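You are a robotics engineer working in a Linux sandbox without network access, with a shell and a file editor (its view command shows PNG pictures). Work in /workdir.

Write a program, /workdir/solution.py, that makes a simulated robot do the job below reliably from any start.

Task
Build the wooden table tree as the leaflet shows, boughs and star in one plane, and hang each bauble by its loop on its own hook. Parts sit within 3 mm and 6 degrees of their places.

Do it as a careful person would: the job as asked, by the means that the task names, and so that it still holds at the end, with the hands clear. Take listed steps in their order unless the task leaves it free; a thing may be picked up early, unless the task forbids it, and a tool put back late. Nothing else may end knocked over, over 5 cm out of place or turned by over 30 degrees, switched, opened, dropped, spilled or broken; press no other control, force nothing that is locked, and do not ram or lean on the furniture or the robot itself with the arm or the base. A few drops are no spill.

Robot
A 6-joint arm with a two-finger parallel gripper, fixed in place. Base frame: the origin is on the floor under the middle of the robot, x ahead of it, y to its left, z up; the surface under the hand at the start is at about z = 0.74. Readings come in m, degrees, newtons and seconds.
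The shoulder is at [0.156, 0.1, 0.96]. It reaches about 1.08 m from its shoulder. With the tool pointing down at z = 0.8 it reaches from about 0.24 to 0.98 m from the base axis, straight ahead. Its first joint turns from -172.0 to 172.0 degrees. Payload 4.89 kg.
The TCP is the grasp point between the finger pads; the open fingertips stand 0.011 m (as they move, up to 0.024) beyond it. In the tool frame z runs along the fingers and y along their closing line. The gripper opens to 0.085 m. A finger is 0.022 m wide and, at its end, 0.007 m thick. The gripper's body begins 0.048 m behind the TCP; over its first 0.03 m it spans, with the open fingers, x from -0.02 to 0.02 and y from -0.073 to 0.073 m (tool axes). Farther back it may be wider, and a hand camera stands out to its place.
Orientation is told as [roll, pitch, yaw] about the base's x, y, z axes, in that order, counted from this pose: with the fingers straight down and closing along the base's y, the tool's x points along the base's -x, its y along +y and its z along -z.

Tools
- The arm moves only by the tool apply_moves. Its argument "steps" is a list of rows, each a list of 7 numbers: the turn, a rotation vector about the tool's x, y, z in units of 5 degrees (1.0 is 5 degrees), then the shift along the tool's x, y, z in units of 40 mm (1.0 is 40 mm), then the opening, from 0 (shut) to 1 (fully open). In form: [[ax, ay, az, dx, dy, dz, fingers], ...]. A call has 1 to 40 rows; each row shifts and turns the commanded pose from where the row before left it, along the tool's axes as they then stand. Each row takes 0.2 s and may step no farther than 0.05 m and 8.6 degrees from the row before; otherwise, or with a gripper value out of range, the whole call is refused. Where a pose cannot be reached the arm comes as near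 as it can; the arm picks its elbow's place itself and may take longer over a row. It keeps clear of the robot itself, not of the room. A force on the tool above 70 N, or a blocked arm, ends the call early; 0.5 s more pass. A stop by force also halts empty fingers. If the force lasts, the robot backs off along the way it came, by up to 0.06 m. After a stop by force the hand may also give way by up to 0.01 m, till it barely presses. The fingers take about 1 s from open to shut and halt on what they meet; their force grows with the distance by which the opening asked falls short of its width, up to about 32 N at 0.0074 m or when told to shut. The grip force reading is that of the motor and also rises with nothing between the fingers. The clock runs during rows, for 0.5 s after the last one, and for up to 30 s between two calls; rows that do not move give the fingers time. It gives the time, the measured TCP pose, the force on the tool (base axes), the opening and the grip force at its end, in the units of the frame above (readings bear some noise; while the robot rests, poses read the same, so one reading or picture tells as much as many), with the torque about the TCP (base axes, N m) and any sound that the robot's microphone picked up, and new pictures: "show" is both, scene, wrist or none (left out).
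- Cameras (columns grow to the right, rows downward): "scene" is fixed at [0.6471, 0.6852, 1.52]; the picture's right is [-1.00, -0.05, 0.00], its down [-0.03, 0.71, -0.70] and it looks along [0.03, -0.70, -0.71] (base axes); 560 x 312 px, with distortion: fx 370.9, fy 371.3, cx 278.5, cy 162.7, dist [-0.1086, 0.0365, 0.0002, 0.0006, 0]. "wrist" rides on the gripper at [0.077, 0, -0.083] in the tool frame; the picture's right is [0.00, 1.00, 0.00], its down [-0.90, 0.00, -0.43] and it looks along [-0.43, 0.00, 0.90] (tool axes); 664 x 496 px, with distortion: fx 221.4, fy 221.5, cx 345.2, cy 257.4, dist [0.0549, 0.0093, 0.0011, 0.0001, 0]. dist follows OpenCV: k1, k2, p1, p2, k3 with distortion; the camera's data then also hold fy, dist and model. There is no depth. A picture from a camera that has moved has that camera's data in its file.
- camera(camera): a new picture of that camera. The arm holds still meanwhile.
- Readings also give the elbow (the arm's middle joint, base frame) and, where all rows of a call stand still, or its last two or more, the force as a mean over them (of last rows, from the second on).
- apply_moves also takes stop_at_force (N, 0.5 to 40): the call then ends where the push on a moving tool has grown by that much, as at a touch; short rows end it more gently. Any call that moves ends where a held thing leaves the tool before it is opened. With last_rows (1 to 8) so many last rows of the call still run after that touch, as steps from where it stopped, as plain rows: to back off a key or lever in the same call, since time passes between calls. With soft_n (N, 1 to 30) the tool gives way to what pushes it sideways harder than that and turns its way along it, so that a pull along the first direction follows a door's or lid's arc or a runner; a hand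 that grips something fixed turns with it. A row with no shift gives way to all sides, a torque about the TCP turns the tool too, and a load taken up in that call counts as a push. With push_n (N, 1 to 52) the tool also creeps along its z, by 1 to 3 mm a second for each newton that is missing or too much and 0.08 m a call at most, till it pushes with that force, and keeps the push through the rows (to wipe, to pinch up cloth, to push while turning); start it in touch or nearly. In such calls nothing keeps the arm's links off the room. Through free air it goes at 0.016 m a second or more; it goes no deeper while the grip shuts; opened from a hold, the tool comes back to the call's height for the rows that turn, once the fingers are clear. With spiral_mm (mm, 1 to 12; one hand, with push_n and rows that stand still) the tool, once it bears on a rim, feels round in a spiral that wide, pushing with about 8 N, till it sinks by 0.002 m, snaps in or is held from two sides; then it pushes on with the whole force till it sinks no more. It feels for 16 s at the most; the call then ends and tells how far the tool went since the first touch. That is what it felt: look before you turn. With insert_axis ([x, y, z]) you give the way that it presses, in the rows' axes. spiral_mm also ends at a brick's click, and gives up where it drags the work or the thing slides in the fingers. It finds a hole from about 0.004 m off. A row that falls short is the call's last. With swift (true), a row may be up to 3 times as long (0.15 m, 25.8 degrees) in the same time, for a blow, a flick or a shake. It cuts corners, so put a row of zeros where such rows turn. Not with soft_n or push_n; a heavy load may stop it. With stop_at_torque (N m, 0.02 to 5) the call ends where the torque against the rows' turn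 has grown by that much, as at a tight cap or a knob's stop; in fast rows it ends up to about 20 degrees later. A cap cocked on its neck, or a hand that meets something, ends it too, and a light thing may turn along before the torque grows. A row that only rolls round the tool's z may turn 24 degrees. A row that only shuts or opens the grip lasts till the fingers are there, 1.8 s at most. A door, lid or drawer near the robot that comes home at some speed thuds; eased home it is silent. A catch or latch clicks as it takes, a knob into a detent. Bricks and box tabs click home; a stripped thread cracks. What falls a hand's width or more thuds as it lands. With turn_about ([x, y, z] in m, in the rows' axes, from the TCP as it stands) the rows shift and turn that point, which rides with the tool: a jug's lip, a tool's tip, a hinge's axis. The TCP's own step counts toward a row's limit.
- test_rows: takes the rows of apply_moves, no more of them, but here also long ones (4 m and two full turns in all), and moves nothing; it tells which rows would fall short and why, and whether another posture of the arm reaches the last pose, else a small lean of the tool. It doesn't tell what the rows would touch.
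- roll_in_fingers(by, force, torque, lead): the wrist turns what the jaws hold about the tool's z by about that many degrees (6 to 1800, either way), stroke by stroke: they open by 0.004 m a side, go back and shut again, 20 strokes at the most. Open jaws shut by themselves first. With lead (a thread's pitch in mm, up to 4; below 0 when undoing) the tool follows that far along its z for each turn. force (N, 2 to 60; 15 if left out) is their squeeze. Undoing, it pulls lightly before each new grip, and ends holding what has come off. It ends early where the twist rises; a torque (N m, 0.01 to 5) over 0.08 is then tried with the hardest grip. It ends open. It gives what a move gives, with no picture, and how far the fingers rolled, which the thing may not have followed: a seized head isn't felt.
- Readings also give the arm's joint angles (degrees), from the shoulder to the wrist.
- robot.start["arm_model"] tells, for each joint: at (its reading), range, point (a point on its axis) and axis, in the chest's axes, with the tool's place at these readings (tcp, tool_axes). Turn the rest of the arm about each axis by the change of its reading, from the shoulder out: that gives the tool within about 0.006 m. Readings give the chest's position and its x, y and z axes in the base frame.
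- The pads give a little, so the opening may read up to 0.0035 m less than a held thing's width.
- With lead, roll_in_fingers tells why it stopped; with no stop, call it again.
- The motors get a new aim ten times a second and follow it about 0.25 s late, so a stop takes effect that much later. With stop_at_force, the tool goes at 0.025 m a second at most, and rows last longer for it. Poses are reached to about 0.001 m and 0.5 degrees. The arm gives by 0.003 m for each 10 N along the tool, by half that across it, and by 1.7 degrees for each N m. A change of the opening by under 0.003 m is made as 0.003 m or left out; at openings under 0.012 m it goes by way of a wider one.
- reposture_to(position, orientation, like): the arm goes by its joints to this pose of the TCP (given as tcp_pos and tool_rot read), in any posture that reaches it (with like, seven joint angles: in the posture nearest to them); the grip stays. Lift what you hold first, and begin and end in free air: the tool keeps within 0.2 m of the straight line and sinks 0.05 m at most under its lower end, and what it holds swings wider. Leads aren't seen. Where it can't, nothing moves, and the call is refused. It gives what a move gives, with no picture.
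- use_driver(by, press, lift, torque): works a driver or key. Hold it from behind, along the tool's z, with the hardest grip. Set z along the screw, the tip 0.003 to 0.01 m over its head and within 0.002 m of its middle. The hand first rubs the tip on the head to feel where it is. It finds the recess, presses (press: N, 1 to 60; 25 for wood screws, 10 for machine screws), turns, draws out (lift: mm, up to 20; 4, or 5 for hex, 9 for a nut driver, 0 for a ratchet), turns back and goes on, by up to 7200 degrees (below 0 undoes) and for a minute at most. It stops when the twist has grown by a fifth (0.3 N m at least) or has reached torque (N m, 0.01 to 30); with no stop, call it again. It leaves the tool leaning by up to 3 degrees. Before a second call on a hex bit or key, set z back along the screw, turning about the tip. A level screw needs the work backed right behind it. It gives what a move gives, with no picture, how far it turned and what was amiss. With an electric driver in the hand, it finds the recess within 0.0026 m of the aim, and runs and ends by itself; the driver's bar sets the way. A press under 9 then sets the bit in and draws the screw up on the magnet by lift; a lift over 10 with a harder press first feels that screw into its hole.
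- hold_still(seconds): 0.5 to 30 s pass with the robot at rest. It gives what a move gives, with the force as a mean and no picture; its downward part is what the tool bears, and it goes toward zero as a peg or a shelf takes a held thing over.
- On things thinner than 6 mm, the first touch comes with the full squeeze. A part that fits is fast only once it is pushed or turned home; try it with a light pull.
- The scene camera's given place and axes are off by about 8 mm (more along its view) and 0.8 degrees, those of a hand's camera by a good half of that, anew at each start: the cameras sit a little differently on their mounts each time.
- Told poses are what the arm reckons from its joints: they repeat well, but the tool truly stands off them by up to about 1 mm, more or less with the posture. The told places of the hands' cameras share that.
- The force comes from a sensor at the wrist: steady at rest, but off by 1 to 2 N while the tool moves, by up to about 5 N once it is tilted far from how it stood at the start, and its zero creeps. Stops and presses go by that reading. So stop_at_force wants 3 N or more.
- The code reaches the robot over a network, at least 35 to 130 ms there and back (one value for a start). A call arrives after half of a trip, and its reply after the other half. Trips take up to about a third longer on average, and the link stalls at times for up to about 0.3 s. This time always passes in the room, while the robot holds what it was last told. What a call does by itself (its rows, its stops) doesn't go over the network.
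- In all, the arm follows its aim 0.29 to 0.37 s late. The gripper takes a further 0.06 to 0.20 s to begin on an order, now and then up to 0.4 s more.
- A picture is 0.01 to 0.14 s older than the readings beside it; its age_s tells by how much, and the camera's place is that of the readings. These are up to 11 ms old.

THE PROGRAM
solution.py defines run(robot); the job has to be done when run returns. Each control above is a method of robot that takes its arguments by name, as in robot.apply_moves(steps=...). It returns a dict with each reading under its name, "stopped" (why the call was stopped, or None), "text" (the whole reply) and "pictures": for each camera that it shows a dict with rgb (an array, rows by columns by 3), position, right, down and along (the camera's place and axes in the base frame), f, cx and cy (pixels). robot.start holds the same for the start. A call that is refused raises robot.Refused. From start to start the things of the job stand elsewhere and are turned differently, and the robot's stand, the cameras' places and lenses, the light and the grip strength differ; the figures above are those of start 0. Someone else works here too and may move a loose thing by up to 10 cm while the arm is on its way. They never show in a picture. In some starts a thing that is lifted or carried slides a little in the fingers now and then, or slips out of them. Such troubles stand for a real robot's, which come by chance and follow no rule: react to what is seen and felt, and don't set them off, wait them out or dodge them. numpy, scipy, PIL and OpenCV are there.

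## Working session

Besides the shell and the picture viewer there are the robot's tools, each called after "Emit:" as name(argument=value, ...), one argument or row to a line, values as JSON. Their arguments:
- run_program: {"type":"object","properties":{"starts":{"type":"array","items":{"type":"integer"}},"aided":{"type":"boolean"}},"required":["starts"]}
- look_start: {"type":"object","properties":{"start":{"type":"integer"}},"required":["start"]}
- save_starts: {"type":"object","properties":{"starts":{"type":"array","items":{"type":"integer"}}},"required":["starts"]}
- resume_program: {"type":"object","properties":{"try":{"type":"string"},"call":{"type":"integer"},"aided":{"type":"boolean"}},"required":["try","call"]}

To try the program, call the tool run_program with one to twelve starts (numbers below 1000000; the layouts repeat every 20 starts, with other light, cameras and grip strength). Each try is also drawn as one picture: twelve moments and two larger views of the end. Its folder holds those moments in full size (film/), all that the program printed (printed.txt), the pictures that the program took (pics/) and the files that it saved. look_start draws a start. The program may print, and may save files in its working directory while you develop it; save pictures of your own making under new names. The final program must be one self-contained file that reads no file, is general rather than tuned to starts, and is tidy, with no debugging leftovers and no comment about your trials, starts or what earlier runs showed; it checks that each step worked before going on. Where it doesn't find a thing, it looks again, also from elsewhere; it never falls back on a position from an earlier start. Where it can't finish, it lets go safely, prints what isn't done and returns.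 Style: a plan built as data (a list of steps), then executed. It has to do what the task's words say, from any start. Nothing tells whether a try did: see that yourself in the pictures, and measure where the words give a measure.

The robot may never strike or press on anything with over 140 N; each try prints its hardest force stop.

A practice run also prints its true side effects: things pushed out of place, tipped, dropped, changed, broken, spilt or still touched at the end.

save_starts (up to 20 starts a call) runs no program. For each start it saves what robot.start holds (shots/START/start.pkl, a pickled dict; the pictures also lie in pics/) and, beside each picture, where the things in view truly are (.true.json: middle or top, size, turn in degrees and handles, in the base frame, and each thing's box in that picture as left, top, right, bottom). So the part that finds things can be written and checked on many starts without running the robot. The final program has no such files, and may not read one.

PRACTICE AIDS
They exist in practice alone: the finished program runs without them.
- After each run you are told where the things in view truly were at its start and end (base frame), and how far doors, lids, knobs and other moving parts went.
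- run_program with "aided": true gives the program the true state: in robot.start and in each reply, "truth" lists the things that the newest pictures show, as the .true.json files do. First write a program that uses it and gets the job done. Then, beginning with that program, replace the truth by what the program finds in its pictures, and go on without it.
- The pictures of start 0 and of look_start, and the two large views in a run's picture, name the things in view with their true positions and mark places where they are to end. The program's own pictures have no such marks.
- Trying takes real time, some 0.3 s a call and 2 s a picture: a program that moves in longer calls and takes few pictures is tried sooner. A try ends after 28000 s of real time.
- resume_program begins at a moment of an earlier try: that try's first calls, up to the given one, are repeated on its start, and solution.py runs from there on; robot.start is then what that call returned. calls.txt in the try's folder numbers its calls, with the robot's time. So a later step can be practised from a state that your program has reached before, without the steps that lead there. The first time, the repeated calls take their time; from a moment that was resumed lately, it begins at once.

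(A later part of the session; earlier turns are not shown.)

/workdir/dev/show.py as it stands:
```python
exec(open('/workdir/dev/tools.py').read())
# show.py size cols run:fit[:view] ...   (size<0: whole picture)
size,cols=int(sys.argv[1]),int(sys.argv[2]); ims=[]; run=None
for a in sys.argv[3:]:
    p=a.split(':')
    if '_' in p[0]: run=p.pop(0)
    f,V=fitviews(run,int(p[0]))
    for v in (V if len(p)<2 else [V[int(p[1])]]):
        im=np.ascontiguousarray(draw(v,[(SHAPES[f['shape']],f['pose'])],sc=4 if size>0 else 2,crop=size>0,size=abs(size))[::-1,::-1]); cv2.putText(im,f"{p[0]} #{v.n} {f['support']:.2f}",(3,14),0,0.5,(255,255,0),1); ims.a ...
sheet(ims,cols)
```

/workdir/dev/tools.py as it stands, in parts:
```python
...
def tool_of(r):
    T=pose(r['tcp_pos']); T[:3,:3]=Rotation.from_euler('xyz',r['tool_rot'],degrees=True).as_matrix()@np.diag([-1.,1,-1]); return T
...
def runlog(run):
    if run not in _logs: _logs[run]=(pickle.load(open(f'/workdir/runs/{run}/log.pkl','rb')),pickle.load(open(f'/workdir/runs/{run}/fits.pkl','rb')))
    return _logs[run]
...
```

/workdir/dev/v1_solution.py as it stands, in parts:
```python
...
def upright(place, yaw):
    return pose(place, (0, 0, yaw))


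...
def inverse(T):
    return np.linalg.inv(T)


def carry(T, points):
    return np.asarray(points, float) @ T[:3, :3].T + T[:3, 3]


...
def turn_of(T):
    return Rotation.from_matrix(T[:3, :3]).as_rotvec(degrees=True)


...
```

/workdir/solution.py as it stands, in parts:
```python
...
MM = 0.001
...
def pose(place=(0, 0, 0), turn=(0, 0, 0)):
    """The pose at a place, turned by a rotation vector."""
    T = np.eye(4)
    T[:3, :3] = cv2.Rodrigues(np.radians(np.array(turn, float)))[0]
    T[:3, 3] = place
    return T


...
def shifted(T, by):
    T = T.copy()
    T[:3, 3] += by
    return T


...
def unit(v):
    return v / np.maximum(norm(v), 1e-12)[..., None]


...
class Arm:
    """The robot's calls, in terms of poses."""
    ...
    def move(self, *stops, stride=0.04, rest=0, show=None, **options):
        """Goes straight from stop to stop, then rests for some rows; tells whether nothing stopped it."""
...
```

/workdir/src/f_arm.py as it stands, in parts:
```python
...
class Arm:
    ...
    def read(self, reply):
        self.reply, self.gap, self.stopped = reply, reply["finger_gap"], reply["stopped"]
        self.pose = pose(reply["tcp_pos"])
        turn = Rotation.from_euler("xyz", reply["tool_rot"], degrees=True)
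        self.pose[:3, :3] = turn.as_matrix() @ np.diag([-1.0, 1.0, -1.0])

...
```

```bash
cd /workdir && cat > dev/tr.sh <<'E'
#!/bin/bash
# tr.sh run from_pattern [lines]
awk -v p="$2" '$0~p{f=1} f' /workdir/runs/$1/trace.txt | sed "s/stopped in row \([0-9]*\): the force on the tool changed.*/STOP\1/; s/{.stop_at_force.: [0-9.]*/sf/; s/.show.: .wrist./pic/; s/doubt \[[^]]*\]//; s/[{},]//g; s/  */ /g" | cut -c1-170 | head -${3:-60}
E
chmod +x dev/tr.sh; dev/tr.sh 011_start1 "take medium" 16; echo; dev/tr.sh 011_start1 "seat short"; echo; dev/tr.sh 011_start4 "seat medium"; echo; dev/tr.sh 011_start2 "take trunk" 45
```

```text
== take medium bough after #54
 way medium bough cost 0.12 n2 lean 30 grip [-20.28 0. 29.28] att [0. 0. 0.] 0.0s
 #55 t=158.2 38r pic [828.4 255.6 819. ] F[1.7 1.2 -0.7] gap 0.0445 
 #56 t=159.7 4r pic [795.3 224.5 819.3] F[1.8 1.7 -0.7] gap 0.0445 
 fit19 medium bough v2 sup 0.18 moved [-1.31 -0.33 -0.04] [ 0. 0. -0.76] -> [807.6 210.28 739.96] yaw -48.40 up [0. 0.]
== search medium bough after #56
 #57 t=162.3 9r pic [ 744.5 246.3 1015. ] F[1.5 1.0 -1.0] gap 0.0445 
 #58 t=164.8 8r pic [ 739. 189.8 1015.1] F[0.8 0.4 -0.3] gap 0.0445 
 #59 t=167.1 8r pic [ 772.7 145.8 1014.9] F[0.3 -1.2 -0.1] gap 0.0445 
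 find medium bough [807.33 275.36 740. ] yaw 133.85 up [0. 0.] 1.0s
 way medium bough cost 0.12 n2 lean 30 grip [-20.28 0. 29.28] att [0. 0. 0.] 0.0s
 #60 t=173.4 23r pic [826.4 320.5 818.5] F[1.5 1.1 -0.6] gap 0.0445 
 #61 t=174.9 4r pic [793.4 290.1 819.3] F[1.7 1.7 -0.5] gap 0.0445 
 fit20 medium bough v2 sup 0.84 moved [ 0.1 -0.39 -0.3 ] [ 0. 0. -0.04] -> [807.12 275.01 739.7 ] yaw -46.19 up [0. 0.]
 #62 t=178.7 15r sf pic [793.1 290.1 768.8] F[1.6 1.3 0.1] gap 0.0445 
 fit21 medium bough v1 sup 0.95 moved [ 0.02 -0.12 0.32] [ 0. 0. -0.04] -> [807.05 274.92 740.03] yaw -46.23 up [0. 0.]

== seat short bough after #86
 way short bough cost 0.00 n1 lean 30 grip [-12.83 -0.04 29.33] att [0. 0. 0.] 0.0s
 #87 t=244.9 40r [ 520. 3.1 1060.8] F[-1.2 -1.0 0.7] gap 0.024 
 #88 t=245.8 1r pic [ 520. 3.3 1060.7] F[-1.0 -0.9 0.9] gap 0.024 
 #89 t=247.3 4r pic [ 562.8 67.2 1062. ] F[-1.5 -1.1 0.8] gap 0.024 
 fit30 short bough v1 sup 0.86 moved [ 0.47 -0.61 -0.07] [ 0.71 0.52 -0.53] -> [ 552.17 75.3 1032.63] yaw 145.00 up [-0.04 0.68]
 fit31 short bough v1 sup 0.91 moved [ 1.1 -0.48 -0.33] [ 0.8 0.32 -0.42] -> [ 551.57 75.55 1032.37] yaw 145.10 up [0.18 0.64]
 fit32 TRUNK v2 sup 0.89 moved [ 0.15 0.24 -0.23] [ 0.07 -0.06 -0.08] -> [526.24 37.67 746.04] yaw 145.09 up [ 0.11 -0.13]
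 #90 t=248.7 3r [ 537.4 27.6 1061. ] F[-1.2 -0.9 0.8] gap 0.024 
 #91 t=250.0 3r [ 537.5 28.6 1044.8] F[-1.6 -1.4 0.8] gap 0.024 
 #92 t=252.4 9r sf [ 537.5 28.6 1034.3] F[-1.4 -0.7 1.4] gap 0.024 
 #93 t=255.6 12r sf [537.8 29.1 993.4] F[-1.4 -1.5 -0.7] gap 0.024 STOP12
 #94 t=257.2 10r sf [537.8 29.2 990.7] F[-1.7 -1.4 -0.3] gap 0.024 STOP5
!! seat: the short bough sticks before it is home
real 467s cpu 17s

== seat medium bough after #73
 way medium bough cost 0.00 n1 lean 30 grip [-20.57 0.51 28.82] att [0. 0. 0.] 0.0s
 #74 t=186.9 29r pic [ 529.2 -182.6 1060.9] F[0.6 1.3 0.4] gap 0.024 
 #75 t=188.7 5r pic [ 609.9 -217.8 1061. ] F[-0.4 1.3 0.6] gap 0.024 
 fit22 medium bough v1 sup 0.44 moved [ 0.21 -0.54 0.31] [ 1.11 0.3 -0.32] -> [ 619.51 -199.35 1032.5 ] yaw 65.30 up [ 0.98 -0.12]
 fit23 medium bough v1 sup 0.65 moved [-1.31 -0.89 -1.44] [ 0.59 2.78 -0.43] -> [ 619.21 -200.88 1030.75] yaw 65.20 up [1.54 2.35]
 fit24 TRUNK v2 sup 0.81 moved [ 0. 0.02 -0.19] [-0.01 0.07 0.07] -> [ 578.22 -181.68 745.96] yaw 65.79 up [-0.01 0.13]
 #76 t=190.2 3r [ 568.3 -199.8 1061.5] F[1.4 1.2 0.7] gap 0.024 
 #77 t=193.9 15r sf [ 568.8 -199.5 990.2] F[0.5 1.5 1.4] gap 0.024 
 #78 t=195.0 2r [ 567.9 -199.4 987.9] F[0.5 1.4 1.1] gap 0.024 
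 #79 t=196.1 2r [ 567.9 -199.4 988. ] F[0.3 1.4 1.1] gap 0.024 
 #80 t=197.2 2r [ 568.9 -199.6 987.9] F[0.4 1.4 1.0] gap 0.024 
 #81 t=198.3 2r [ 568.2 -199.4 988.8] F[0.6 1.4 0.1] gap 0.024 
 #82 t=200.6 9r sf [ 568.4 -199.2 981.8] F[0.6 1.2 -0.6] gap 0.024 STOP8
 #83 t=201.7 15r sf [ 568.9 -199.2 980.8] F[0.6 1.9 -0.6] gap 0.024 STOP3
 #84 t=203.2 40r sf [ 568.4 -199.3 979.4] F[0.4 1.7 1.5] gap 0.024 STOP5
!! seat: the medium bough sticks before it is home
real 359s cpu 17s

== take trunk after #12
 way trunk cost 0.00 n2 lean 48 grip [ 0. 0. 115.] att [0. 0. 0.] 0.0s
 #13 t=52.3 31r pic [802.4 74.2 900.2] F[0.7 -2.6 0.4] gap 0.0363 
 #14 t=53.8 4r pic [773.2 41.4 899.9] F[1.4 -1.5 0.8] gap 0.0363 
 fit0 TRUNK v2 sup 0.88 moved [ 0.22 -0.42 0. ] [-0.1 -0.19 0.4 ] -> [805.5 10.91 745. ] yaw -42.47 up [-0.07 0.2 ]
 fit1 TRUNK v2 sup 0.87 moved [ 0.06 -0.45 0. ] [ -0.16 -0.19 -18.99] -> [805.5 10.93 745. ] yaw -41.85 up [-0.07 0.24]
 fit2 TRUNK v2 sup 0.89 moved [ 0.35 -0.33 0. ] [-0.05 -0.17 19.87] -> [805.49 10.91 745. ] yaw -43.00 up [-0.06 0.16]
 fit3 TRUNK v2 sup 0.40 moved [ 1.95 -6.62 0. ] [-0.61 0.47 8.75] -> [807.24 4.66 745. ] yaw 5.89 up [0.45 0.63]
 fit4 TRUNK v2 sup 0.47 moved [7.29 1.53 0. ] [-0.2 -0.51 2.24] -> [808.04 4.32 745. ] yaw -80.62 up [0.13 0.53]
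 #15 t=58.1 17r sf pic [805.5 10.7 859.9] F[0.8 -1.8 0.6] gap 0.0363 
 fit5 TRUNK v1 sup 0.83 moved [-1.39 0.02 0. ] [-0.02 -0.03 -0.09] -> [804.48 11.88 745. ] yaw -43.09 up [-0.06 0.2 ]
 fit6 TRUNK v3 sup 0.86 moved [-0.42 0.13 0. ] [0.01 0.02 0.49] -> [805.27 11.29 745. ] yaw -42.51 up [-0.05 0.14]
 #16 t=59.8 2r [805.5 10.7 859.9] F[0.8 -2.0 0.7] gap 0.0161 
 #17 t=61.6 6r [805.8 10.7 910.1] F[0.9 -2.0 -0.7] gap 0.0161 
== seat trunk after #17
 way trunk cost 0.00 n1 lean 48 grip [ 0.83 -0.43 114.9 ] att [0. 0. 0.] 0.0s
 #18 t=67.0 22r pic [609.5 -11.1 910.6] F[0.0 -1.8 0.5] gap 0.0161 
 #19 t=68.6 5r pic [632.3 -96.8 911.1] F[-0.1 -1.0 -0.5] gap 0.0161 
 fit7 TRUNK v1 sup 0.87 moved [ 0.02 -0.98 -0. ] [-0.25 0.14 -0.06] -> [631.86 -97.23 796.2 ] yaw 15.66 up [-0.02 0.12]
 fit8 TRUNK v1 sup 0.87 moved [-0.1 -1.03 -0.01] [-0.16 0.94 -0.52] -> [631.75 -97.31 796.18] yaw 15.19 up [0.77 0.24]
 fit9 FOOT v2 sup 0.86 moved [-0.11 0.13 0. ] [ 0. 0. -0.39] -> [619.93 -53.15 740. ] yaw 15.50 up [0. 0.]
 fit10 FOOT_HOLE v2 sup 1.00 moved [-0.03 -0.03 0. ] [ 0. 0. -0.01] -> [619.91 -53.19 740. ] yaw 15.48 up [0. 0.]
 #20 t=70.0 3r [620.7 -52.6 910.9] F[0.0 -1.9 -0.1] gap 0.0161 
 #21 t=71.2 3r [620.6 -52.6 894.4] F[-0.1 -1.4 -0.2] gap 0.0161 
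 #22 t=73.0 9r sf [620.5 -52.8 889.1] F[-0.3 -1.3 0.0] gap 0.0161 STOP6
 #23 t=74.0 2r [619.5 -52.5 894.1] F[-0.3 -1.7 -0.9] gap 0.0161 
 #24 t=75.1 2r [620.1 -53.7 894.1] F[-0.1 -1.2 -0.5] gap 0.0161 
 #25 t=76.9 9r sf [620. -53.6 889.5] F[-0.3 -1.4 -0.3] gap 0.0161 STOP6
 #26 t=78.0 2r [621. -54. 893.1] F[-0.1 -1.5 -0.5] gap 0.0161 
 #27 t=79.0 2r [620.5 -52.7 894.2] F[0.2 -1.9 -0.6] gap 0.0161 
 #28 t=80.0 2r [621.1 -54. 893.9] F[0.2 -1.4 -0.5] gap 0.0161 
 #29 t=81.1 2r [620.1 -53.8 894. ] F[0.0 -1.4 -0.3] gap 0.0161 
 #30 t=82.1 2r [621.4 -53. 894. ] F[0.1 -1.6 -0.1] gap 0.0161 
 #31 t=83.2 2r [620.4 -52.6 893.7] F[0.1 -1.7 -0.7] gap 0.0161 
 #32 t=84.2 2r [620.4 -53.8 894. ] F[-0.2 -1.5 -0.6] gap 0.0161 
 #33 t=86.0 9r sf [619.6 -53.7 890.5] F[0.0 -1.8 -0.5] gap 0.0161 STOP6
 #34 t=87.1 2r [621.6 -52.7 893.8] F[-0.3 -1.7 -0.6] gap 0.0161 
 #35 t=88.1 2r [620.7 -52.3 893.6] F[-0.1 -1.6 -0.4] gap 0.0161 
 #36 t=89.2 2r [620.7 -52.2 893.6] F[-0.5 -1.6 -0.4] gap 0.0161 
 #37 t=91.0 9r sf [620.5 -52.5 889.3] F[-0.9 -2.3 0.0] gap 0.0161 STOP6
 #38 t=92.0 2r [620.4 -53.5 894.3] F[0.3 -1.4 -0.3] gap 0.0161 
 #39 t=93.1 2r [619.5 -53.3 893.1] F[0.1 -1.5 -0.4] gap 0.0161 
 #40 t=94.1 2r [620.8 -52.4 894.2] F[-0.2 -1.5 -0.5] gap 0.0161 
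 #41 t=95.2 2r [620. -54.4 893.9] F[0.0 -0.7 -0.4] gap 0.0161 
 #42 t=97.2 9r sf [619.6 -54. 889.4] F[1.2 -1.2 -0.5] gap 0.0161 STOP7
```

```bash
cd /workdir && cat > dev/t22.py <<'E'
exec(open('dev/tools.py').read())
run,fi,ti,lo,hi=sys.argv[1],*map(int,sys.argv[2:6])
L,F=runlog(run); held=inverse(tool_of(L[F[fi]['views'][0][0]]))@F[fi]['pose']; T=F[ti]['pose']
for r in L[lo:hi]:
    if 'stop_at_force' in r['args']:
        D=inverse(T)@tool_of(r)@held; print(r['n'],D[:3,3]*1000,turn_of(D),T[:3,:3].T@r['contact_force'],r['wrist_torque'],(r['stopped'] or '')[:17])
E
python3 dev/t22.py 011_start2 7 10 20 200;  dev/tr.sh 011_start5 "seat short" 8;  python3 dev/show.py -660 2 011_start4:22 23 011_start1:30 011_start2:7
```

```text
22 [ 0.13 -0.08 34.2 ] [-0.12  0.01  0.18] [-0.64 -1.17  0.  ] [0.12, 0.06, 0.16] stopped in row 6:
25 [-0.15  0.09 34.6 ] [ 0.28 -0.2  -0.38] [-0.66 -1.27 -0.3 ] [0.12, -0.03, 0.16] stopped in row 6:
33 [ 0.43 -0.19 35.6 ] [ 0.14 -0.7   0.07] [-0.48 -1.73 -0.5 ] [0.15, -0.02, 0.18] stopped in row 6:
37 [-0.19  0.35 34.4 ] [-0.05  0.21  0.15] [-1.48 -1.98  0.  ] [0.12, -0.01, 0.2] stopped in row 6:
42 [-0.63  0.08 34.5 ] [ 0.41 -0.2  -0.33] [ 0.84 -1.48 -0.5 ] [0.18, -0.24, 0.18] stopped in row 7:
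48 [ 0.47 -0.38 35.6 ] [ 0.09  0.21 -0.3 ] [-0.32 -1.16 -0.8 ] [0.11, 0.0, 0.16] stopped in row 5:
56 [-0.31  0.04 34.6 ] [-0.26 -0.29  0.13] [-0.65 -1.58 -0.5 ] [0.14, -0.03, 0.18] stopped in row 6:
58 [-0.69 -0.29 34.3 ] [0.15 0.1  0.17] [-0.13 -1.21 -0.4 ] [0.22, 0.07, 0.22] stopped in row 7:
64 [ 1.14  0.11 35.8 ] [-0.32  0.31  0.16] [-1.4  -1.69  1.8 ] [0.16, 0.09, 0.19] stopped in row 5:
72 [-0.68 -0.53 34.7 ] [-0.26 -0.39 -0.27] [-0.13 -1.21  0.1 ] [0.15, -0.04, 0.18] stopped in row 7:
74 [ 0.25 -0.74 35.  ] [0.08 0.01 0.3 ] [-0.8  -1.02  0.1 ] [0.18, -0.02, 0.17] stopped in row 6:
81 [-0.74  0.31 34.71] [-0.79  0.32 -0.26] [-1.03 -2.21  0.5 ] [0.0, -0.01, 0.17] stopped in row 7:
85 [-0.81 -0.26 34.7 ] [ 0.15 -0.29  0.27] [-0.43 -0.81  0.2 ] [0.17, 0.03, 0.15] stopped in row 6:
87 [ 1.01 -0.06 36.  ] [ 0.42  0.2  -0.23] [-0.73 -1.87 -0.6 ] [0.18, -0.05, 0.23] stopped in row 5:
90 [-0.49  0.14 34.3 ] [-0.59 -0.09  0.36] [-0.87 -1.63 -0.4 ] [0.09, -0.05, 0.17] stopped in row 7:
93 [ 0.45 -0.52 35.  ] [ 0.22  0.   -0.15] [-0.98 -1.29  0.4 ] [0.15, 0.03, 0.17] stopped in row 6:
101 [ 0.57  0.03 35.2 ] [-0.52 -0.19  0.33] [-0.86 -1.22  0.1 ] [0.11, -0.02, 0.15] stopped in row 6:
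104 [-0.7   0.13 35.2 ] [ 0.14 -0.3  -0.13] [-0.17 -0.99  0.  ] [0.12, -0.03, 0.13] stopped in row 7:
107 [ 0.82 -1.19 35.61] [ 0.02  0.51 -0.08] [-0.75 -0.83 -0.6 ] [0.08, -0.08, 0.11] stopped in row 6:
113 [-0.16  0.26 34.5 ] [-0.32  0.31  0.46] [-0.81 -1.44  0.6 ] [0.09, -0.03, 0.14] stopped in row 7:
121 [-0.88 -0.78 35.3 ] [ 0.21 -0.2  -0.25] [ 0.01 -1.46  0.  ] [0.16, -0.1, 0.19] stopped in row 6:
129 [ 1.79  0.18 35.8 ] [-0.06 -0.49  0.25] [-1.01 -1.38  1.7 ] [0.06, 0.12, 0.16] stopped in row 4:
132 [-1.4   1.59 35.6 ] [ 0.08 -0.19 -0.3 ] [ 0.02 -1.04  1.3 ] [0.07, -0.02, 0.12] stopped in row 6:
140 [-1.   -1.17 35.5 ] [-0.12  0.11  0.28] [-0.77 -0.51  0.  ] [0.18, -0.01, 0.14] stopped in row 5:
== seat short bough after #74
 way short bough cost 0.00 n1 lean 30 grip [-12.36 0.05 28.98] att [0. 0. 0.] 0.0s
 #75 t=224.8 32r pic [ 289.4 -450.8 1061.2] F[0.4 0.6 0.4] gap 0.024 
 #76 t=226.6 5r pic [ 354. -511.5 1061.8] F[-0.1 1.2 0.2] gap 0.024 
 fit29 short bough v1 sup 0.45 moved [ 0.1 -0.16 -0.02] [ 1.21 -0. -0.87] -> [ 362.77 -502.51 1032.84] yaw 46.24 up [ 0.62 -0.86]
 fit30 short bough v1 sup 0.58 moved [-1.22 -0.18 3.06] [-0.07 -9.77 -1.13] -> [ 361.87 -503.48 1035.92] yaw 46.00 up [-7. -7.04]
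 fit31 TRUNK v2 sup 0.91 moved [-0.71 0.31 0.17] [0.03 0.03 0.12] -> [ 329.54 -471.34 746.58] yaw 47.41 up [-0.03 -0.02]
 #77 t=228.1 3r [ 324.9 -475.9 1059.9] F[0.3 0.3 -0.1] gap 0.024 
```

View /workdir/v/a.png

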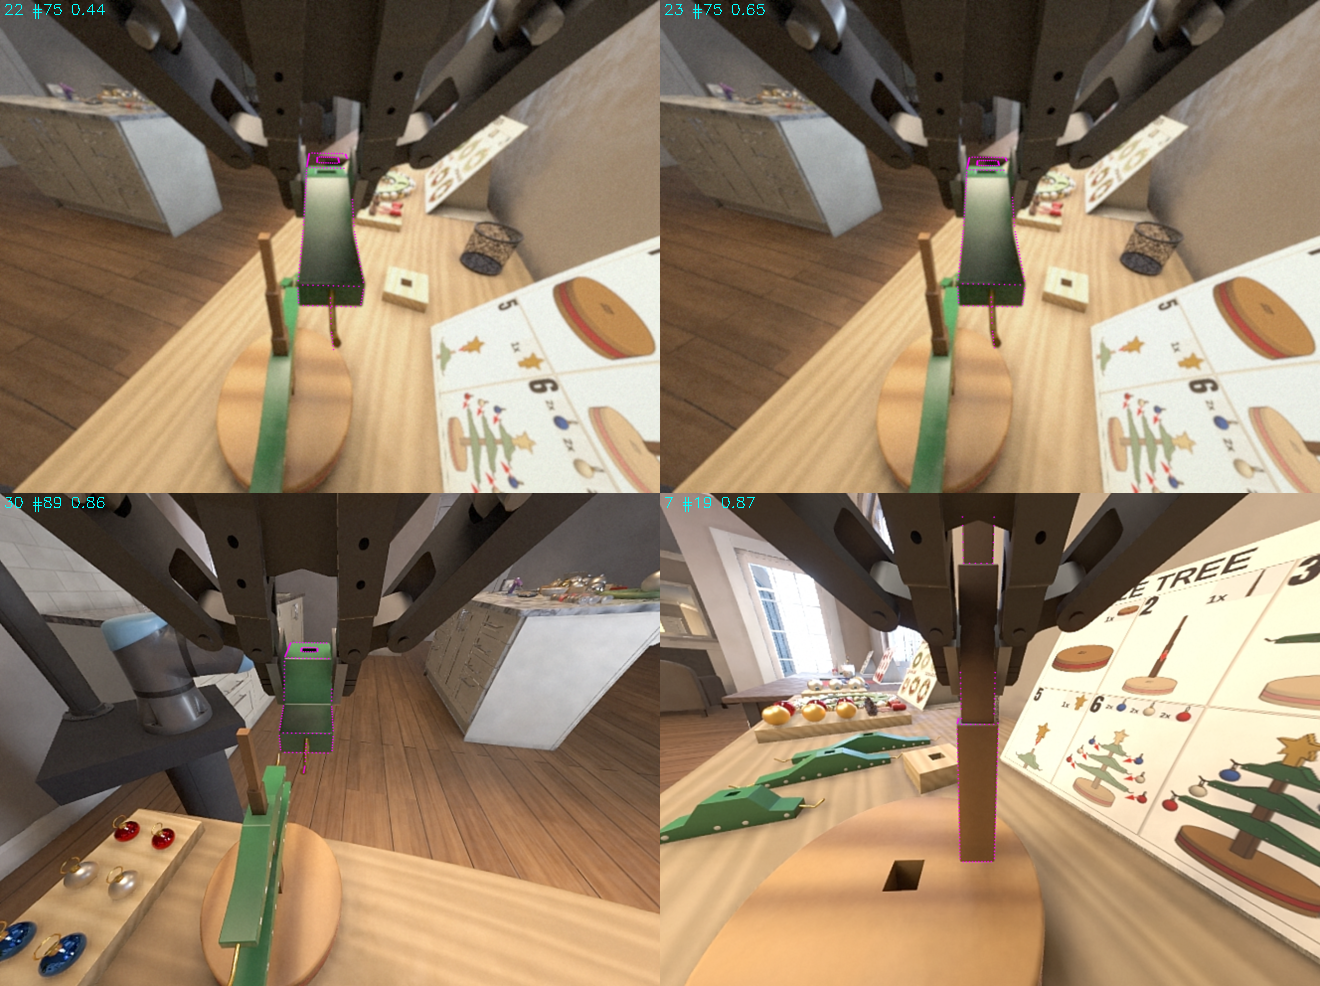

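```bash
cd /workdir && for r in 1 4 5; do echo == $r; awk '/== seat/{f=1;print} /== let_go/{f=0} f&&/stop_at/' runs/011_start$r/trace.txt | sed "s/stopped in row \([0-9]*\): the force on the tool changed.*/STOP\1/; s/{.stop_at_force.: [0-9.]*}//; s/[{},]//g; s/  */ /g; s/gap [0-9.]*//; s/t=[0-9.]* //" | head -32; done; python3 - <<'E'
exec(open('/workdir/dev/tools.py').read())
L,F=runlog('011_start2')
for n in (22,42,58): print({k:v for k,v in L[n].items() if k in('stopped','sound','heard','finger_force')})
print({k for r in L for k in r})
E
```

```text
== 1
== seat trunk after #18
 #23 9r [526. 36.2 883.9] F[-0.1 -0.7 0.1]  
 #24 5r [525.9 36.3 866. ] F[-0.2 -0.5 0.6]  
 #25 7r [525.9 36.4 862.5] F[-0.1 -0.6 1.2]  STOP6
== seat long bough after #32
 #36 27r [550.4 21. 928.1] F[-1.7 -0.7 1.1]  
 #42 9r [550.2 20.2 920.8] F[-1.5 -0.9 0.5]  STOP7
 #45 9r [550.5 19.3 922.3] F[-1.4 -1.5 2.0]  STOP6
 #47 9r [551.9 20.1 921.8] F[-1.6 -0.9 1.8]  STOP7
 #50 9r [549.8 19.7 916.1] F[-1.4 -1.5 1.0]  
 #51 14r [549.4 20.3 861.9] F[-2.1 -1.3 1.0]  
 #52 5r [549.4 20.3 858.2] F[-1.6 -1.1 1.5]  STOP5
== seat medium bough after #64
 #68 15r [543.1 24. 989.9] F[-1.4 -1.0 0.9]  
 #76 9r [544. 24.5 978.3] F[-1.4 -0.6 1.1]  
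 #77 14r [543.5 24.4 925.4] F[-1.7 -0.5 1.0]  
 #78 7r [543.9 24.5 920.6] F[-1.6 -0.8 1.6]  STOP6
== seat short bough after #86
 #92 9r [ 537.5 28.6 1034.3] F[-1.4 -0.7 1.4]  
 #93 12r [537.8 29.1 993.4] F[-1.4 -1.5 -0.7]  STOP12
 #94 10r [537.8 29.2 990.7] F[-1.7 -1.4 -0.3]  STOP5
== 4
== seat trunk after #18
 #24 9r [ 579.6 -182.3 889.8] F[1.2 1.7 0.7]  STOP5
 #32 9r [ 578.6 -181.3 889.6] F[1.6 1.4 -0.9]  STOP5
 #38 9r [ 579.4 -183.1 890.4] F[1.8 1.5 -1.0]  STOP5
 #40 8r [ 580.3 -182.3 890.1] F[1.5 1.6 -1.1]  STOP4
 #48 9r [ 578. -181.4 883.4] F[1.6 1.1 -1.2]  
 #49 5r [ 578. -181.7 863.8] F[3.1 1.6 -0.9]  
 #50 6r [ 577.9 -181.5 861.3] F[2.1 1.1 0.3]  STOP5
== seat long bough after #57
 #61 28r [ 566.6 -205.1 926.1] F[0.2 0.6 0.8]  
 #64 9r [ 566.6 -206. 914.8] F[0.6 1.8 1.0]  
 #65 14r [ 566.3 -205.4 861.9] F[0.5 1.4 0.4]  
 #66 7r [ 566.3 -205.6 857.4] F[0.0 1.3 1.6]  STOP7
== seat medium bough after #73
 #77 15r [ 568.8 -199.5 990.2] F[0.5 1.5 1.4]  
 #82 9r [ 568.4 -199.2 981.8] F[0.6 1.2 -0.6]  STOP8
 #83 15r [ 568.9 -199.2 980.8] F[0.6 1.9 -0.6]  STOP3
 #84 40r [ 568.4 -199.3 979.4] F[0.4 1.7 1.5]  STOP5
== 5
== seat trunk after #17
 #28 8r [ 329.8 -472.1 883.6] F[0.7 1.0 0.7]  
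 #29 5r [ 329.9 -471.7 863.6] F[0.9 0.9 1.2]  
 #30 6r [ 329.9 -471.6 860.7] F[1.1 0.7 2.0]  STOP6
== seat long bough after #38
 #42 28r [ 310.9 -492.2 926.4] F[0.6 1.1 0.2]  
 #50 9r [ 310.1 -493.5 913.7] F[0.4 1.1 -0.1]  
 #51 14r [ 310.1 -493.6 862.1] F[-0.1 1.0 -0.1]  
 #52 7r [ 310.1 -493.7 857.5] F[0.4 1.1 1.1]  STOP6
== seat medium bough after #59
 #63 15r [ 315.8 -486.9 990.6] F[0.3 0.8 -0.1]  
 #65 8r [ 316.5 -486.3 977.6] F[0.4 0.8 0.2]  
 #66 14r [ 316.3 -486. 924.9] F[0.4 0.8 0.3]  
 #67 6r [ 316.3 -486.2 921. ] F[0.3 1.7 1.3]  STOP6
== seat short bough after #74
 #85 9r [ 324.6 -476.6 1040.8] F[0.5 0.6 0.4]  STOP5
 #90 9r [ 325.2 -476.2 1042.2] F[1.0 0.7 0.2]  STOP4
 #97 9r [ 325.2 -476.1 1043.1] F[1.2 0.6 0.2]  STOP3
 #104 9r [ 324.8 -475.8 1042.7] F[0.9 0.2 0.3]  STOP3
 #106 9r [ 324.5 -477.3 1042.6] F[0.9 0.6 0.4]  STOP4
 #109 9r [ 326. -476.2 1043. ] F[0.2 0.6 0.5]  STOP3
 #114 9r [ 324. -476.2 1042.6] F[0.7 0.4 -0.1]  STOP4
 #122 9r [ 325.1 -476.6 1042.6] F[0.6 0.5 0.0]  STOP3
 #126 9r [ 324.9 -475.6 1042.5] F[0.7 0.6 -0.1]  STOP4
 #134 9r [ 324.6 -476.6 1042.9] F[0.4 0.7 -0.1]  STOP3
 #142 9r [ 325.7 -476.8 1042.3] F[0.7 0.7 -0.3]  STOP3
 #145 9r [ 324.2 -475.2 1042.8] F[1.0 0.5 -0.2]  STOP4
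 #147 9r [ 324.5 -477.3 1042.4] F[0.8 0.7 0.3]  STOP4
 #150 9r [ 325.9 -475.4 1042.6] F[0.9 0.5 0.0]  STOP4
 #158 9r [ 323.3 -476. 1042.5] F[0.7 0.6 -0.2]  STOP3
 #166 9r [ 326. -476.6 1042.6] F[0.4 0.5 0.2]  STOP3
 #171 9r [ 325. -474.7 1042.6] F[0.8 0.3 -0.2]  STOP3
{'stopped': "stopped in row 6: the force on the tool changed by as much as was asked; the commanded pose now lies on the row's line, as far along as the tool got", 'finger_force': 35.8}
{'stopped': "stopped in row 7: the force on the tool changed by as much as was asked; the commanded pose now lies on the row's line, as far along as the tool got", 'finger_force': 36.2}
{'stopped': "stopped in row 7: the force on the tool changed by as much as was asked; the commanded pose now lies on the row's line, as far along as the tool got", 'finger_force': 35.4}
{'time', 'arm_model', 'text', 'wrist_torque', 'stopped in row 7', 'pictures', 'tool_rot', 'chest axes', 'stopped in row 4', 'call', 'stopped in row 5', 'stopped in row 6', 'elbow', 'args', 'finger_gap', 'contact_force', 'chest position', 'finger_force', 'mean force', 'n', 'joint angles', "joints allow a turn about the tool's z of", 'truth', 'stopped', 'tcp_pos'}
```

```bash
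cd /workdir && cat > dev/x5.py <<'E'
def run(robot):
    a=Arm(robot); a.opening=0.0; G=a.pose.copy(); e=unit(G[:3,2]*(1,1,0)); n=np.cross(Z,e)
    print(G[:3,3]*1000)
    for dx,dy,yaw,F in ((0,0,0,10),(0,0,0,6),(-1.3,0,0,10),(0.7,0,0,10),(-.3,1,0,10),(-.3,-1,0,10),(-2.3,0,0,10),(1.7,0,0,10),(-.3,2,0,10),(-.3,0,1.5,10),(-.3,0,-1.5,10),(-.3,0,3,10)):
        P=shifted(G,(dx*e+dy*n)*MM); P[:3,:3]=pose(turn=yaw*Z)[:3,:3]@P[:3,:3]
        a.move(P,rest=1); s=a.pose.copy()
        a.move(shifted(a.pose,-0.014*Z),stride=0.0012,stop_at_force=F)
        d=(s-G)[:3,3]*1000; d2=(a.pose-G)[:3,3]*1000
        print(f'{dx} {dy} yaw {yaw} F {F}: from {d@e:.1f} {d@n:.1f} to {d2@e:.1f} {d2@n:.1f} z {a.pose[2,3]*1000:.1f}',a.reply['contact_force'],(a.stopped or '')[:17])
        a.move(shifted(a.pose,(G[2,3]-a.pose[2,3])*Z),stride=0.005)
E
cat > dev/xb.sh <<'E'
#!/bin/bash
cd /workdir; cat src/*.py dev/$1 > solution.py
E
dev/xb.sh x5.py
```

```text
(no output)
```

Emit:
resume_program(
  try="011_start2",
  call=21,
)

```text
start 2: the program ran to its end; ended at 130 s after 36 calls; force stops 0; side effects: bt trunk is still touched; picture: runs/012_start2/film.png
truly, at the start (base frame, m): round tree foot middle [0.62, -0.054, 0.758], turned -74.0 degrees; stepped tree trunk middle [0.805, 0.011, 0.878], turned -133.0 degrees; tree star middle [0.564, -0.31, 0.802], turned -135.0 degrees; long fir bough middle [0.856, 0.173, 0.757], turned -51.0 degrees; looped red bauble middle [0.459, -0.164, 0.785], turned -135.0 degrees; looped red bauble middle [0.416, -0.207, 0.785], turned -135.0 degrees; medium fir bough middle [0.77, 0.167, 0.757], turned -45.0 degrees; looped silver bauble middle [0.498, -0.204, 0.785], turned -135.0 degrees; looped silver bauble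 middle [0.456, -0.246, 0.785], turned -135.0 degrees; short fir bough middle [0.662, 0.164, 0.757], turned -59.0 degrees; looped blue bauble middle [0.538, -0.243, 0.785], turned -135.0 degrees; looped blue bauble middle [0.496, -0.286, 0.785], turned -135.0 degrees; dimpled bauble board middle [0.498, -0.245, 0.753], turned -135.0 degrees; tree leaflet middle [0.796, -0.29, 0.873], turned -135.0 degrees; trunk holder block middle [0.805, 0.011, 0.755], turned -133.0 degrees
truly, at the end (base frame, m): round tree foot middle [0.619, -0.053, 0.758], turned -74.0 degrees; stepped tree trunk middle [0.62, -0.053, 0.912], turned -72.0 degrees; tree star middle [0.564, -0.31, 0.802], turned -135.0 degrees; long fir bough middle [0.856, 0.173, 0.757], turned -51.0 degrees; looped red bauble middle [0.459, -0.164, 0.785], turned -135.0 degrees; looped red bauble middle [0.416, -0.207, 0.785], turned -135.0 degrees; medium fir bough middle [0.77, 0.167, 0.757], turned -45.0 degrees; short fir bough middle [0.662, 0.164, 0.757], turned -59.0 degrees; trunk holder block middle [0.805, 0.011, 0.755], turned -133.0 degrees; dimpled bauble board middle [0.498, -0.245, 0.753], turned -135.0 degrees; tree leaflet middle [0.796, -0.29, 0.873], turned -135.0 degrees
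[620.5 -52.7 894.3]
0 0 yaw 0 F 10: from 0.1 -0.0 to -0.2 0.1 z 879.7 [-0.1, -1.5, 0.0] 
0 0 yaw 0 F 6: from -0.0 -0.1 to -0.6 -0.2 z 880.4 [0.0, -1.7, 0.0] 
-1.3 0 yaw 0 F 10: from -1.5 -0.2 to -1.4 -0.6 z 880.7 [2.3, -1.0, 0.1] 
0.7 0 yaw 0 F 10: from 0.2 -0.7 to -0.5 -0.2 z 888.8 [-2.1, -1.3, -1.2] stopped in row 9:
-0.3 1 yaw 0 F 10: from 0.9 1.2 to -0.2 0.6 z 889.8 [-0.5, -1.7, 0.2] stopped in row 10
-0.3 -1 yaw 0 F 10: from -1.0 -1.2 to -1.1 -0.6 z 889.6 [-0.5, -0.5, 1.3] stopped in row 9:
-2.3 0 yaw 0 F 10: from -1.7 -0.5 to -1.6 -0.1 z 880.6 [0.2, -0.9, 0.4] 
1.7 0 yaw 0 F 10: from 0.8 -0.5 to 0.0 -0.2 z 879.7 [-1.2, -2.2, 0.0] 
-0.3 2 yaw 0 F 10: from -0.4 1.7 to -0.4 1.3 z 880.3 [-0.4, -3.8, 0.6] 
-0.3 0 yaw 1.5 F 10: from 0.0 0.1 to -0.5 0.5 z 889.0 [-0.5, -0.4, -0.4] stopped in row 8:
-0.3 0 yaw -1.5 F 10: from -1.0 -0.5 to -1.0 -0.2 z 889.6 [0.0, -1.7, 0.7] stopped in row 9:
-0.3 0 yaw 3 F 10: from 0.2 -0.1 to 0.3 0.0 z 889.9 [-0.8, -1.0, 1.5] stopped in row 9:
```

```bash
cd /workdir && cat > dev/x5.py <<'E'
def run(robot):
    a=Arm(robot); a.opening=0.0; G=a.pose.copy(); e=unit(G[:3,2]*(1,1,0))
    trunk=abs(a.gap-0.016)<0.003
    E=upright(G[:3,3]-0.115*Z if trunk else G[:3,3]+0.028*e-0.029*Z,math.degrees(math.atan2(e[1],e[0]))); grip=inverse(E)@G
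    off=lambda:(inverse(E)@a.pose@inverse(grip))
    for dx,dy,yaw in ((0.7,0,0),(-.3,1,0),(-.3,-1,0),(-2,0,0),(1.7,0,0),(-.3,2,0),(-.3,-2,0),(-.3,0,1.5),(-.3,0,-1.5),(1.2,1.5,1),(-1.8,-1.5,-1),(0,0,0)):
        P=E@pose((dx*MM,dy*MM,0),yaw*Z); a.move(P@grip,rest=1); a.move(P@grip,rest=1); s=off()[:3,3]*1000
        ok=a.move(shifted(a.pose,-0.012*Z),stride=0.0012,stop_at_force=5); out=f'{dx} {dy} yaw {yaw}: from {s[0]:.1f} {s[1]:.1f} z {off()[2,3]*1000:.1f}'
        if not ok:
            N=a.pose@inverse(grip)
            a.move(*[N@pose((x*MM,y*MM,-2*MM),t*Z)@grip for x,y,t in ((1,0,3),(0,1,-3),(-1,0,3),(0,-1,-3),(0,0,0))])
            out+=f' wiggled z {off()[2,3]*1000:.1f} F {a.reply["contact_force"]}'
            ok=a.move(shifted(a.pose,(-0.012-off()[2,3])*Z),stride=0.0012,stop_at_force=5); out+=f' then {np.round(off()[:3,3]*1000,1)}'
        print(out,ok)
        a.move(shifted(a.pose,(G[2,3]-a.pose[2,3])*Z),stride=0.005)
E
dev/xb.sh x5.py; dev/tr.sh 011_start1 "seat long" 18
```

```text
== seat long bough after #32
 way long bough cost 0.00 n1 lean 30 grip [-28.45 0.07 30.61] att [0. 0. 0.] 0.0s
 #33 t=113.3 40r pic [ 574.1 54.8 1065. ] F[-1.6 -1.5 0.3] gap 0.024 
 #34 t=114.6 3r pic [ 573. 54.2 1063.9] F[-1.1 -1.5 0.5] gap 0.024 
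 fit15 long bough v1 sup 0.87 moved [-0.05 -0.55 0.03] [ 0.41 0.38 -0.49] -> [ 550.17 70.94 1033.23] yaw 145.45 up [-0.73 -0.05]
 fit16 long bough v1 sup 0.86 moved [-0.09 -0.63 0.02] [ 0.26 0.42 -0.52] -> [ 550.24 70.98 1033.22] yaw 145.42 up [-0.86 -0.15]
 fit17 TRUNK v2 sup 0.93 moved [-1.1 -0.82 -0.01] [ 0.57 -0.18 -0.09] -> [527.56 36.94 746.62] yaw 145.49 up [ 0.08 -0.13]
 #35 t=116.1 3r [ 551.1 20.5 1062.4] F[-1.2 -0.6 0.3] gap 0.024 
 #36 t=122.1 27r sf [550.4 21. 928.1] F[-1.7 -0.7 1.1] gap 0.024 
 #37 t=123.2 2r [550.6 19.7 926. ] F[-1.6 -1.1 0.8] gap 0.024 
 #38 t=124.2 2r [551.5 20.6 925.8] F[-1.3 -0.9 1.0] gap 0.024 
 #39 t=125.3 2r [551. 19.2 926.2] F[-1.2 -1.2 0.7] gap 0.024 
 #40 t=126.4 2r [550.8 20.2 926.4] F[-1.1 -1.1 0.7] gap 0.024 
 #41 t=127.4 2r [550.8 20.2 926.1] F[-1.5 -1.1 0.5] gap 0.024 
 #42 t=129.4 9r sf [550.2 20.2 920.8] F[-1.5 -0.9 0.5] gap 0.024 STOP7
 #43 t=130.5 2r [552. 19.7 926.2] F[-0.8 -0.9 -0.2] gap 0.024 
 #44 t=131.5 2r [551. 19. 926.] F[-0.9 -0.8 0.4] gap 0.024 
 #45 t=133.2 9r sf [550.5 19.3 922.3] F[-1.4 -1.5 2.0] gap 0.024 STOP6
```

Emit:
resume_program(
  try="011_start2",
  call=21,
)

```text
start 2: the program ran to its end; ended at 177 s after 70 calls; force stops 0; side effects: bt trunk is still touched; picture: runs/013_start2/film.png
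truly, at the start (base frame, m): round tree foot middle [0.62, -0.054, 0.758], turned -74.0 degrees; stepped tree trunk middle [0.805, 0.011, 0.878], turned -133.0 degrees; tree star middle [0.564, -0.31, 0.802], turned -135.0 degrees; long fir bough middle [0.856, 0.173, 0.757], turned -51.0 degrees; looped red bauble middle [0.459, -0.164, 0.785], turned -135.0 degrees; looped red bauble middle [0.416, -0.207, 0.785], turned -135.0 degrees; medium fir bough middle [0.77, 0.167, 0.757], turned -45.0 degrees; looped silver bauble middle [0.498, -0.204, 0.785], turned -135.0 degrees; looped silver bauble middle [0.456, -0.246, 0.785], turned -135.0 degrees; short fir bough middle [0.662, 0.164, 0.757], turned -59.0 degrees; looped blue bauble middle [0.538, -0.243, 0.785], turned -135.0 degrees; looped blue bauble middle [0.496, -0.286, 0.785], turned -135.0 degrees; dimpled bauble board middle [0.498, -0.245, 0.753], turned -135.0 degrees; tree leaflet middle [0.796, -0.29, 0.873], turned -135.0 degrees; trunk holder block middle [0.805, 0.011, 0.755], turned -133.0 degrees
truly, at the end (base frame, m): round tree foot middle [0.618, -0.054, 0.758], turned -75.0 degrees; stepped tree trunk middle [0.62, -0.053, 0.911], turned -75.0 degrees; tree star middle [0.564, -0.31, 0.802], turned -135.0 degrees; long fir bough middle [0.856, 0.173, 0.757], turned -51.0 degrees; looped red bauble middle [0.459, -0.164, 0.785], turned -135.0 degrees; looped red bauble middle [0.416, -0.207, 0.785], turned -135.0 degrees; medium fir bough middle [0.77, 0.167, 0.757], turned -45.0 degrees; short fir bough middle [0.662, 0.164, 0.757], turned -59.0 degrees; trunk holder block middle [0.805, 0.011, 0.755], turned -133.0 degrees; dimpled bauble board middle [0.498, -0.245, 0.753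], turned -135.0 degrees; tree leaflet middle [0.796, -0.29, 0.873], turned -135.0 degrees
0.7 0 yaw 0: from 0.9 -0.5 z -4.8 wiggled z -6.0 F [-0.3, -2.2, -0.4] then [  0.6  -0.3 -12. ] True
-0.3 1 yaw 0: from -0.8 0.6 z -4.5 wiggled z -5.9 F [0.7, -2.9, -1.2] then [ -0.2  -0.  -12.2] True
-0.3 -1 yaw 0: from -0.3 -0.8 z -4.6 wiggled z -6.4 F [-0.4, -1.6, -0.4] then [  0.3  -1.  -12.3] True
-2 0 yaw 0: from -1.0 0.5 z -3.8 wiggled z -4.8 F [2.1, -2.2, 2.0] then [-0.6 -0.3 -4.8] False
1.7 0 yaw 0: from 2.0 -1.3 z -3.7 wiggled z -4.3 F [-1.8, -2.3, 3.1] then [ 0.8 -0.9 -4.4] False
-0.3 2 yaw 0: from -1.0 1.7 z -2.9 wiggled z -3.0 F [0.2, -1.9, 5.6] then [-0.9  2.4 -2.9] False
-0.3 -2 yaw 0: from -0.5 -2.1 z -4.8 wiggled z -6.4 F [-1.3, -2.0, -0.7] then [ -0.6  -2.9 -12. ] True
-0.3 0 yaw 1.5: from 0.9 -0.7 z -2.8 wiggled z -2.9 F [-0.3, -3.0, 5.3] then [-0.7 -0.1 -2.8] False
-0.3 0 yaw -1.5: from -0.5 -0.7 z -4.0 wiggled z -6.0 F [-0.6, -2.0, -0.9] then [ -1.2  -1.2 -11.8] True
1.2 1.5 yaw 1: from 0.5 1.2 z -2.9 wiggled z -2.9 F [-0.7, -2.4, 6.0] then [ 0.3  0.4 -2.8] False
-1.8 -1.5 yaw -1: from -1.2 -2.2 z -11.6 True
0 0 yaw 0: from -0.5 -0.2 z -4.5 wiggled z -6.3 F [-1.0, -2.1, -0.3] then [  0.1  -0.2 -11.5] True
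```

Emit:
resume_program(
  try="011_start1",
  call=41,
)

```text
start 1: the program ran to its end; ended at 227 s after 64 calls; force stops 0; side effects: bt long is still touched; picture: runs/014_start1/film.png
truly, at the start (base frame, m): round tree foot middle [0.526, 0.037, 0.758], turned -34.0 degrees; stepped tree trunk middle [0.888, 0.033, 0.878], turned -116.0 degrees; tree star middle [0.475, -0.221, 0.802], turned -138.0 degrees; long fir bough middle [0.888, 0.288, 0.757], turned -69.0 degrees; looped red bauble middle [0.378, -0.07, 0.785], turned -138.0 degrees; looped red bauble middle [0.333, -0.11, 0.785], turned -138.0 degrees; medium fir bough middle [0.807, 0.21, 0.757], turned -48.0 degrees; looped silver bauble middle [0.415, -0.111, 0.785], turned -138.0 degrees; looped silver bauble middle [0.371, -0.152, 0.785], turned -138.0 degrees; short fir bough middle [0.694, 0.175, 0.757], turned -84.0 degrees; looped blue bauble middle [0.453, -0.153, 0.785], turned -138.0 degrees; looped blue bauble middle [0.409, -0.193, 0.785], turned -138.0 degrees; tree leaflet middle [0.759, -0.269, 0.873], turned -144.0 degrees; dimpled bauble board middle [0.413, -0.153, 0.753], turned -138.0 degrees; trunk holder block middle [0.888, 0.033, 0.755], turned -116.0 degrees
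truly, at the end (base frame, m): round tree foot middle [0.527, 0.037, 0.758], turned -35.0 degrees; stepped tree trunk middle [0.527, 0.037, 0.879], turned -35.0 degrees; tree star middle [0.475, -0.221, 0.802], turned -138.0 degrees; long fir bough middle [0.527, 0.037, 0.913], turned 146.0 degrees; looped red bauble middle [0.378, -0.07, 0.785], turned -138.0 degrees; looped red bauble middle [0.333, -0.11, 0.785], turned -138.0 degrees; medium fir bough middle [0.807, 0.21, 0.757], turned -48.0 degrees; looped silver bauble middle [0.415, -0.111, 0.785], turned -138.0 degrees; looped silver bauble middle [0.371, -0.152, 0.785], turned -138.0 degrees; short fir bough middle [0.694, 0.175, 0.757], turned -84.0 degrees; looped blue bauble middle [0.453, -0.153, 0.785], turned -138.0 degrees; looped blue bauble middle [0.409, -0.193, 0.785], turned -138.0 degrees; dimpled bauble board middle [0.413, -0.153, 0.753], turned -138.0 degrees; tree leaflet middle [0.759, -0.269, 0.873], turned -144.0 degrees; trunk holder block middle [0.888, 0.034, 0.755], turned -116.0 degrees
0.7 0 yaw 0: from 0.8 -0.4 z -11.8 True
-0.3 1 yaw 0: from -0.1 1.3 z -11.5 True
-0.3 -1 yaw 0: from -0.8 -0.4 z -3.7 wiggled z -3.7 F [-1.3, -1.4, 6.9] then [-1.  -0.6 -3.8] False
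-2 0 yaw 0: from -2.0 0.2 z -3.7 wiggled z -4.1 F [-2.1, -0.6, 6.9] then [-2.4 -0.2 -4.2] False
1.7 0 yaw 0: from 1.1 0.2 z -11.1 True
-0.3 2 yaw 0: from -0.7 2.2 z -4.3 wiggled z -6.5 F [-0.9, -0.9, 0.6] then [ -0.1   2.1 -12.3] True
-0.3 -2 yaw 0: from -0.1 -2.5 z -3.9 wiggled z -4.0 F [-1.6, -1.7, 6.3] then [ 0.  -2.3 -3.9] False
-0.3 0 yaw 1.5: from -0.4 0.0 z -4.2 wiggled z -5.9 F [-1.4, -0.9, 0.4] then [  0.1  -0.  -12.5] True
-0.3 0 yaw -1.5: from -0.6 -0.8 z -4.0 wiggled z -6.4 F [-0.9, -0.9, 0.5] then [ -0.7  -1.  -12.1] True
1.2 1.5 yaw 1: from 1.0 0.8 z -5.5 wiggled z -7.7 F [-1.1, -1.2, 0.8] then [  1.2   1.4 -11.6] True
-1.8 -1.5 yaw -1: from -2.0 -1.1 z -4.1 wiggled z -6.7 F [-1.1, -0.8, 1.0] then [ -1.7  -0.9 -11.5] True
0 0 yaw 0: from -0.2 0.8 z -11.6 True
```

```bash
cd /workdir
python3 - <<'E'
exec(open('/workdir/dev/tools.py').read())
for run,name,ns in (('011_start4','medium',range(68,77)),('011_start5','short',range(70,78))):
    L,F=runlog(run)
    for n in ns:
        r=L[n]; t=[t for t in r.get('truth',[]) if name in t['name']]
        if t and r.get('pictures'): print(n,r['time'],carry(inverse(tool_of(r)),t[0]['centre'])*1000,t[0]['tilt'],t[0]['yaw'],r['finger_force'],r['wrist_torque'])
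        else: print(n,r['time'],r['finger_force'],r['wrist_torque'])
E
python3 dev/show.py 440 3 011_start5:29 30 011_start4:23
```

```text
68 162.8 [-227.86   -8.03  307.42] 0 -63.0 0.2 [-0.16, 0.03, -0.01]
69 171.0 [ 15.22 -45.35  63.65] 0 -63.0 0.1 [-0.16, 0.06, -0.03]
70 172.5 [15.3   0.6  63.76] 0 -63.0 0.0 [-0.18, 0.17, -0.1]
71 176.3 [-10.42  -0.68  20.06] 0 -63.0 0.1 [-0.14, 0.1, -0.05]
72 178.2 39.2 [-0.15, 0.11, -0.07]
73 180.1 39.0 [-0.19, 0.03, -0.06]
74 186.9 [-7.92  0.31 26.48] 7 66.0 38.9 [-0.19, 0.08, 0.03]
75 188.7 [-7.34 -0.17 26.26] 6 66.0 39.3 [-0.22, -0.04, -0.04]
76 190.2 39.1 [-0.18, 0.16, 0.08]
70 207.8 [ 21.12 -47.32  61.21] 0 72.0 0.0 [0.08, -0.13, 0.07]
71 209.4 [21.19 -1.43 60.63] 0 72.0 0.1 [0.08, -0.09, 0.04]
72 213.3 [-3.87 -0.89 16.62] 0 72.0 0.2 [0.1, -0.15, 0.09]
73 215.2 43.9 [0.11, -0.15, 0.08]
74 217.2 43.6 [0.09, -0.16, 0.07]
75 224.8 [ 1.08 -0.54 26.23] 7 -133.0 43.8 [-0.07, 0.02, -0.02]
76 226.6 [ 1.43 -0.76 26.78] 6 -133.0 43.9 [-0.16, -0.02, -0.08]
77 228.1 43.2 [-0.02, 0.0, -0.02]
```

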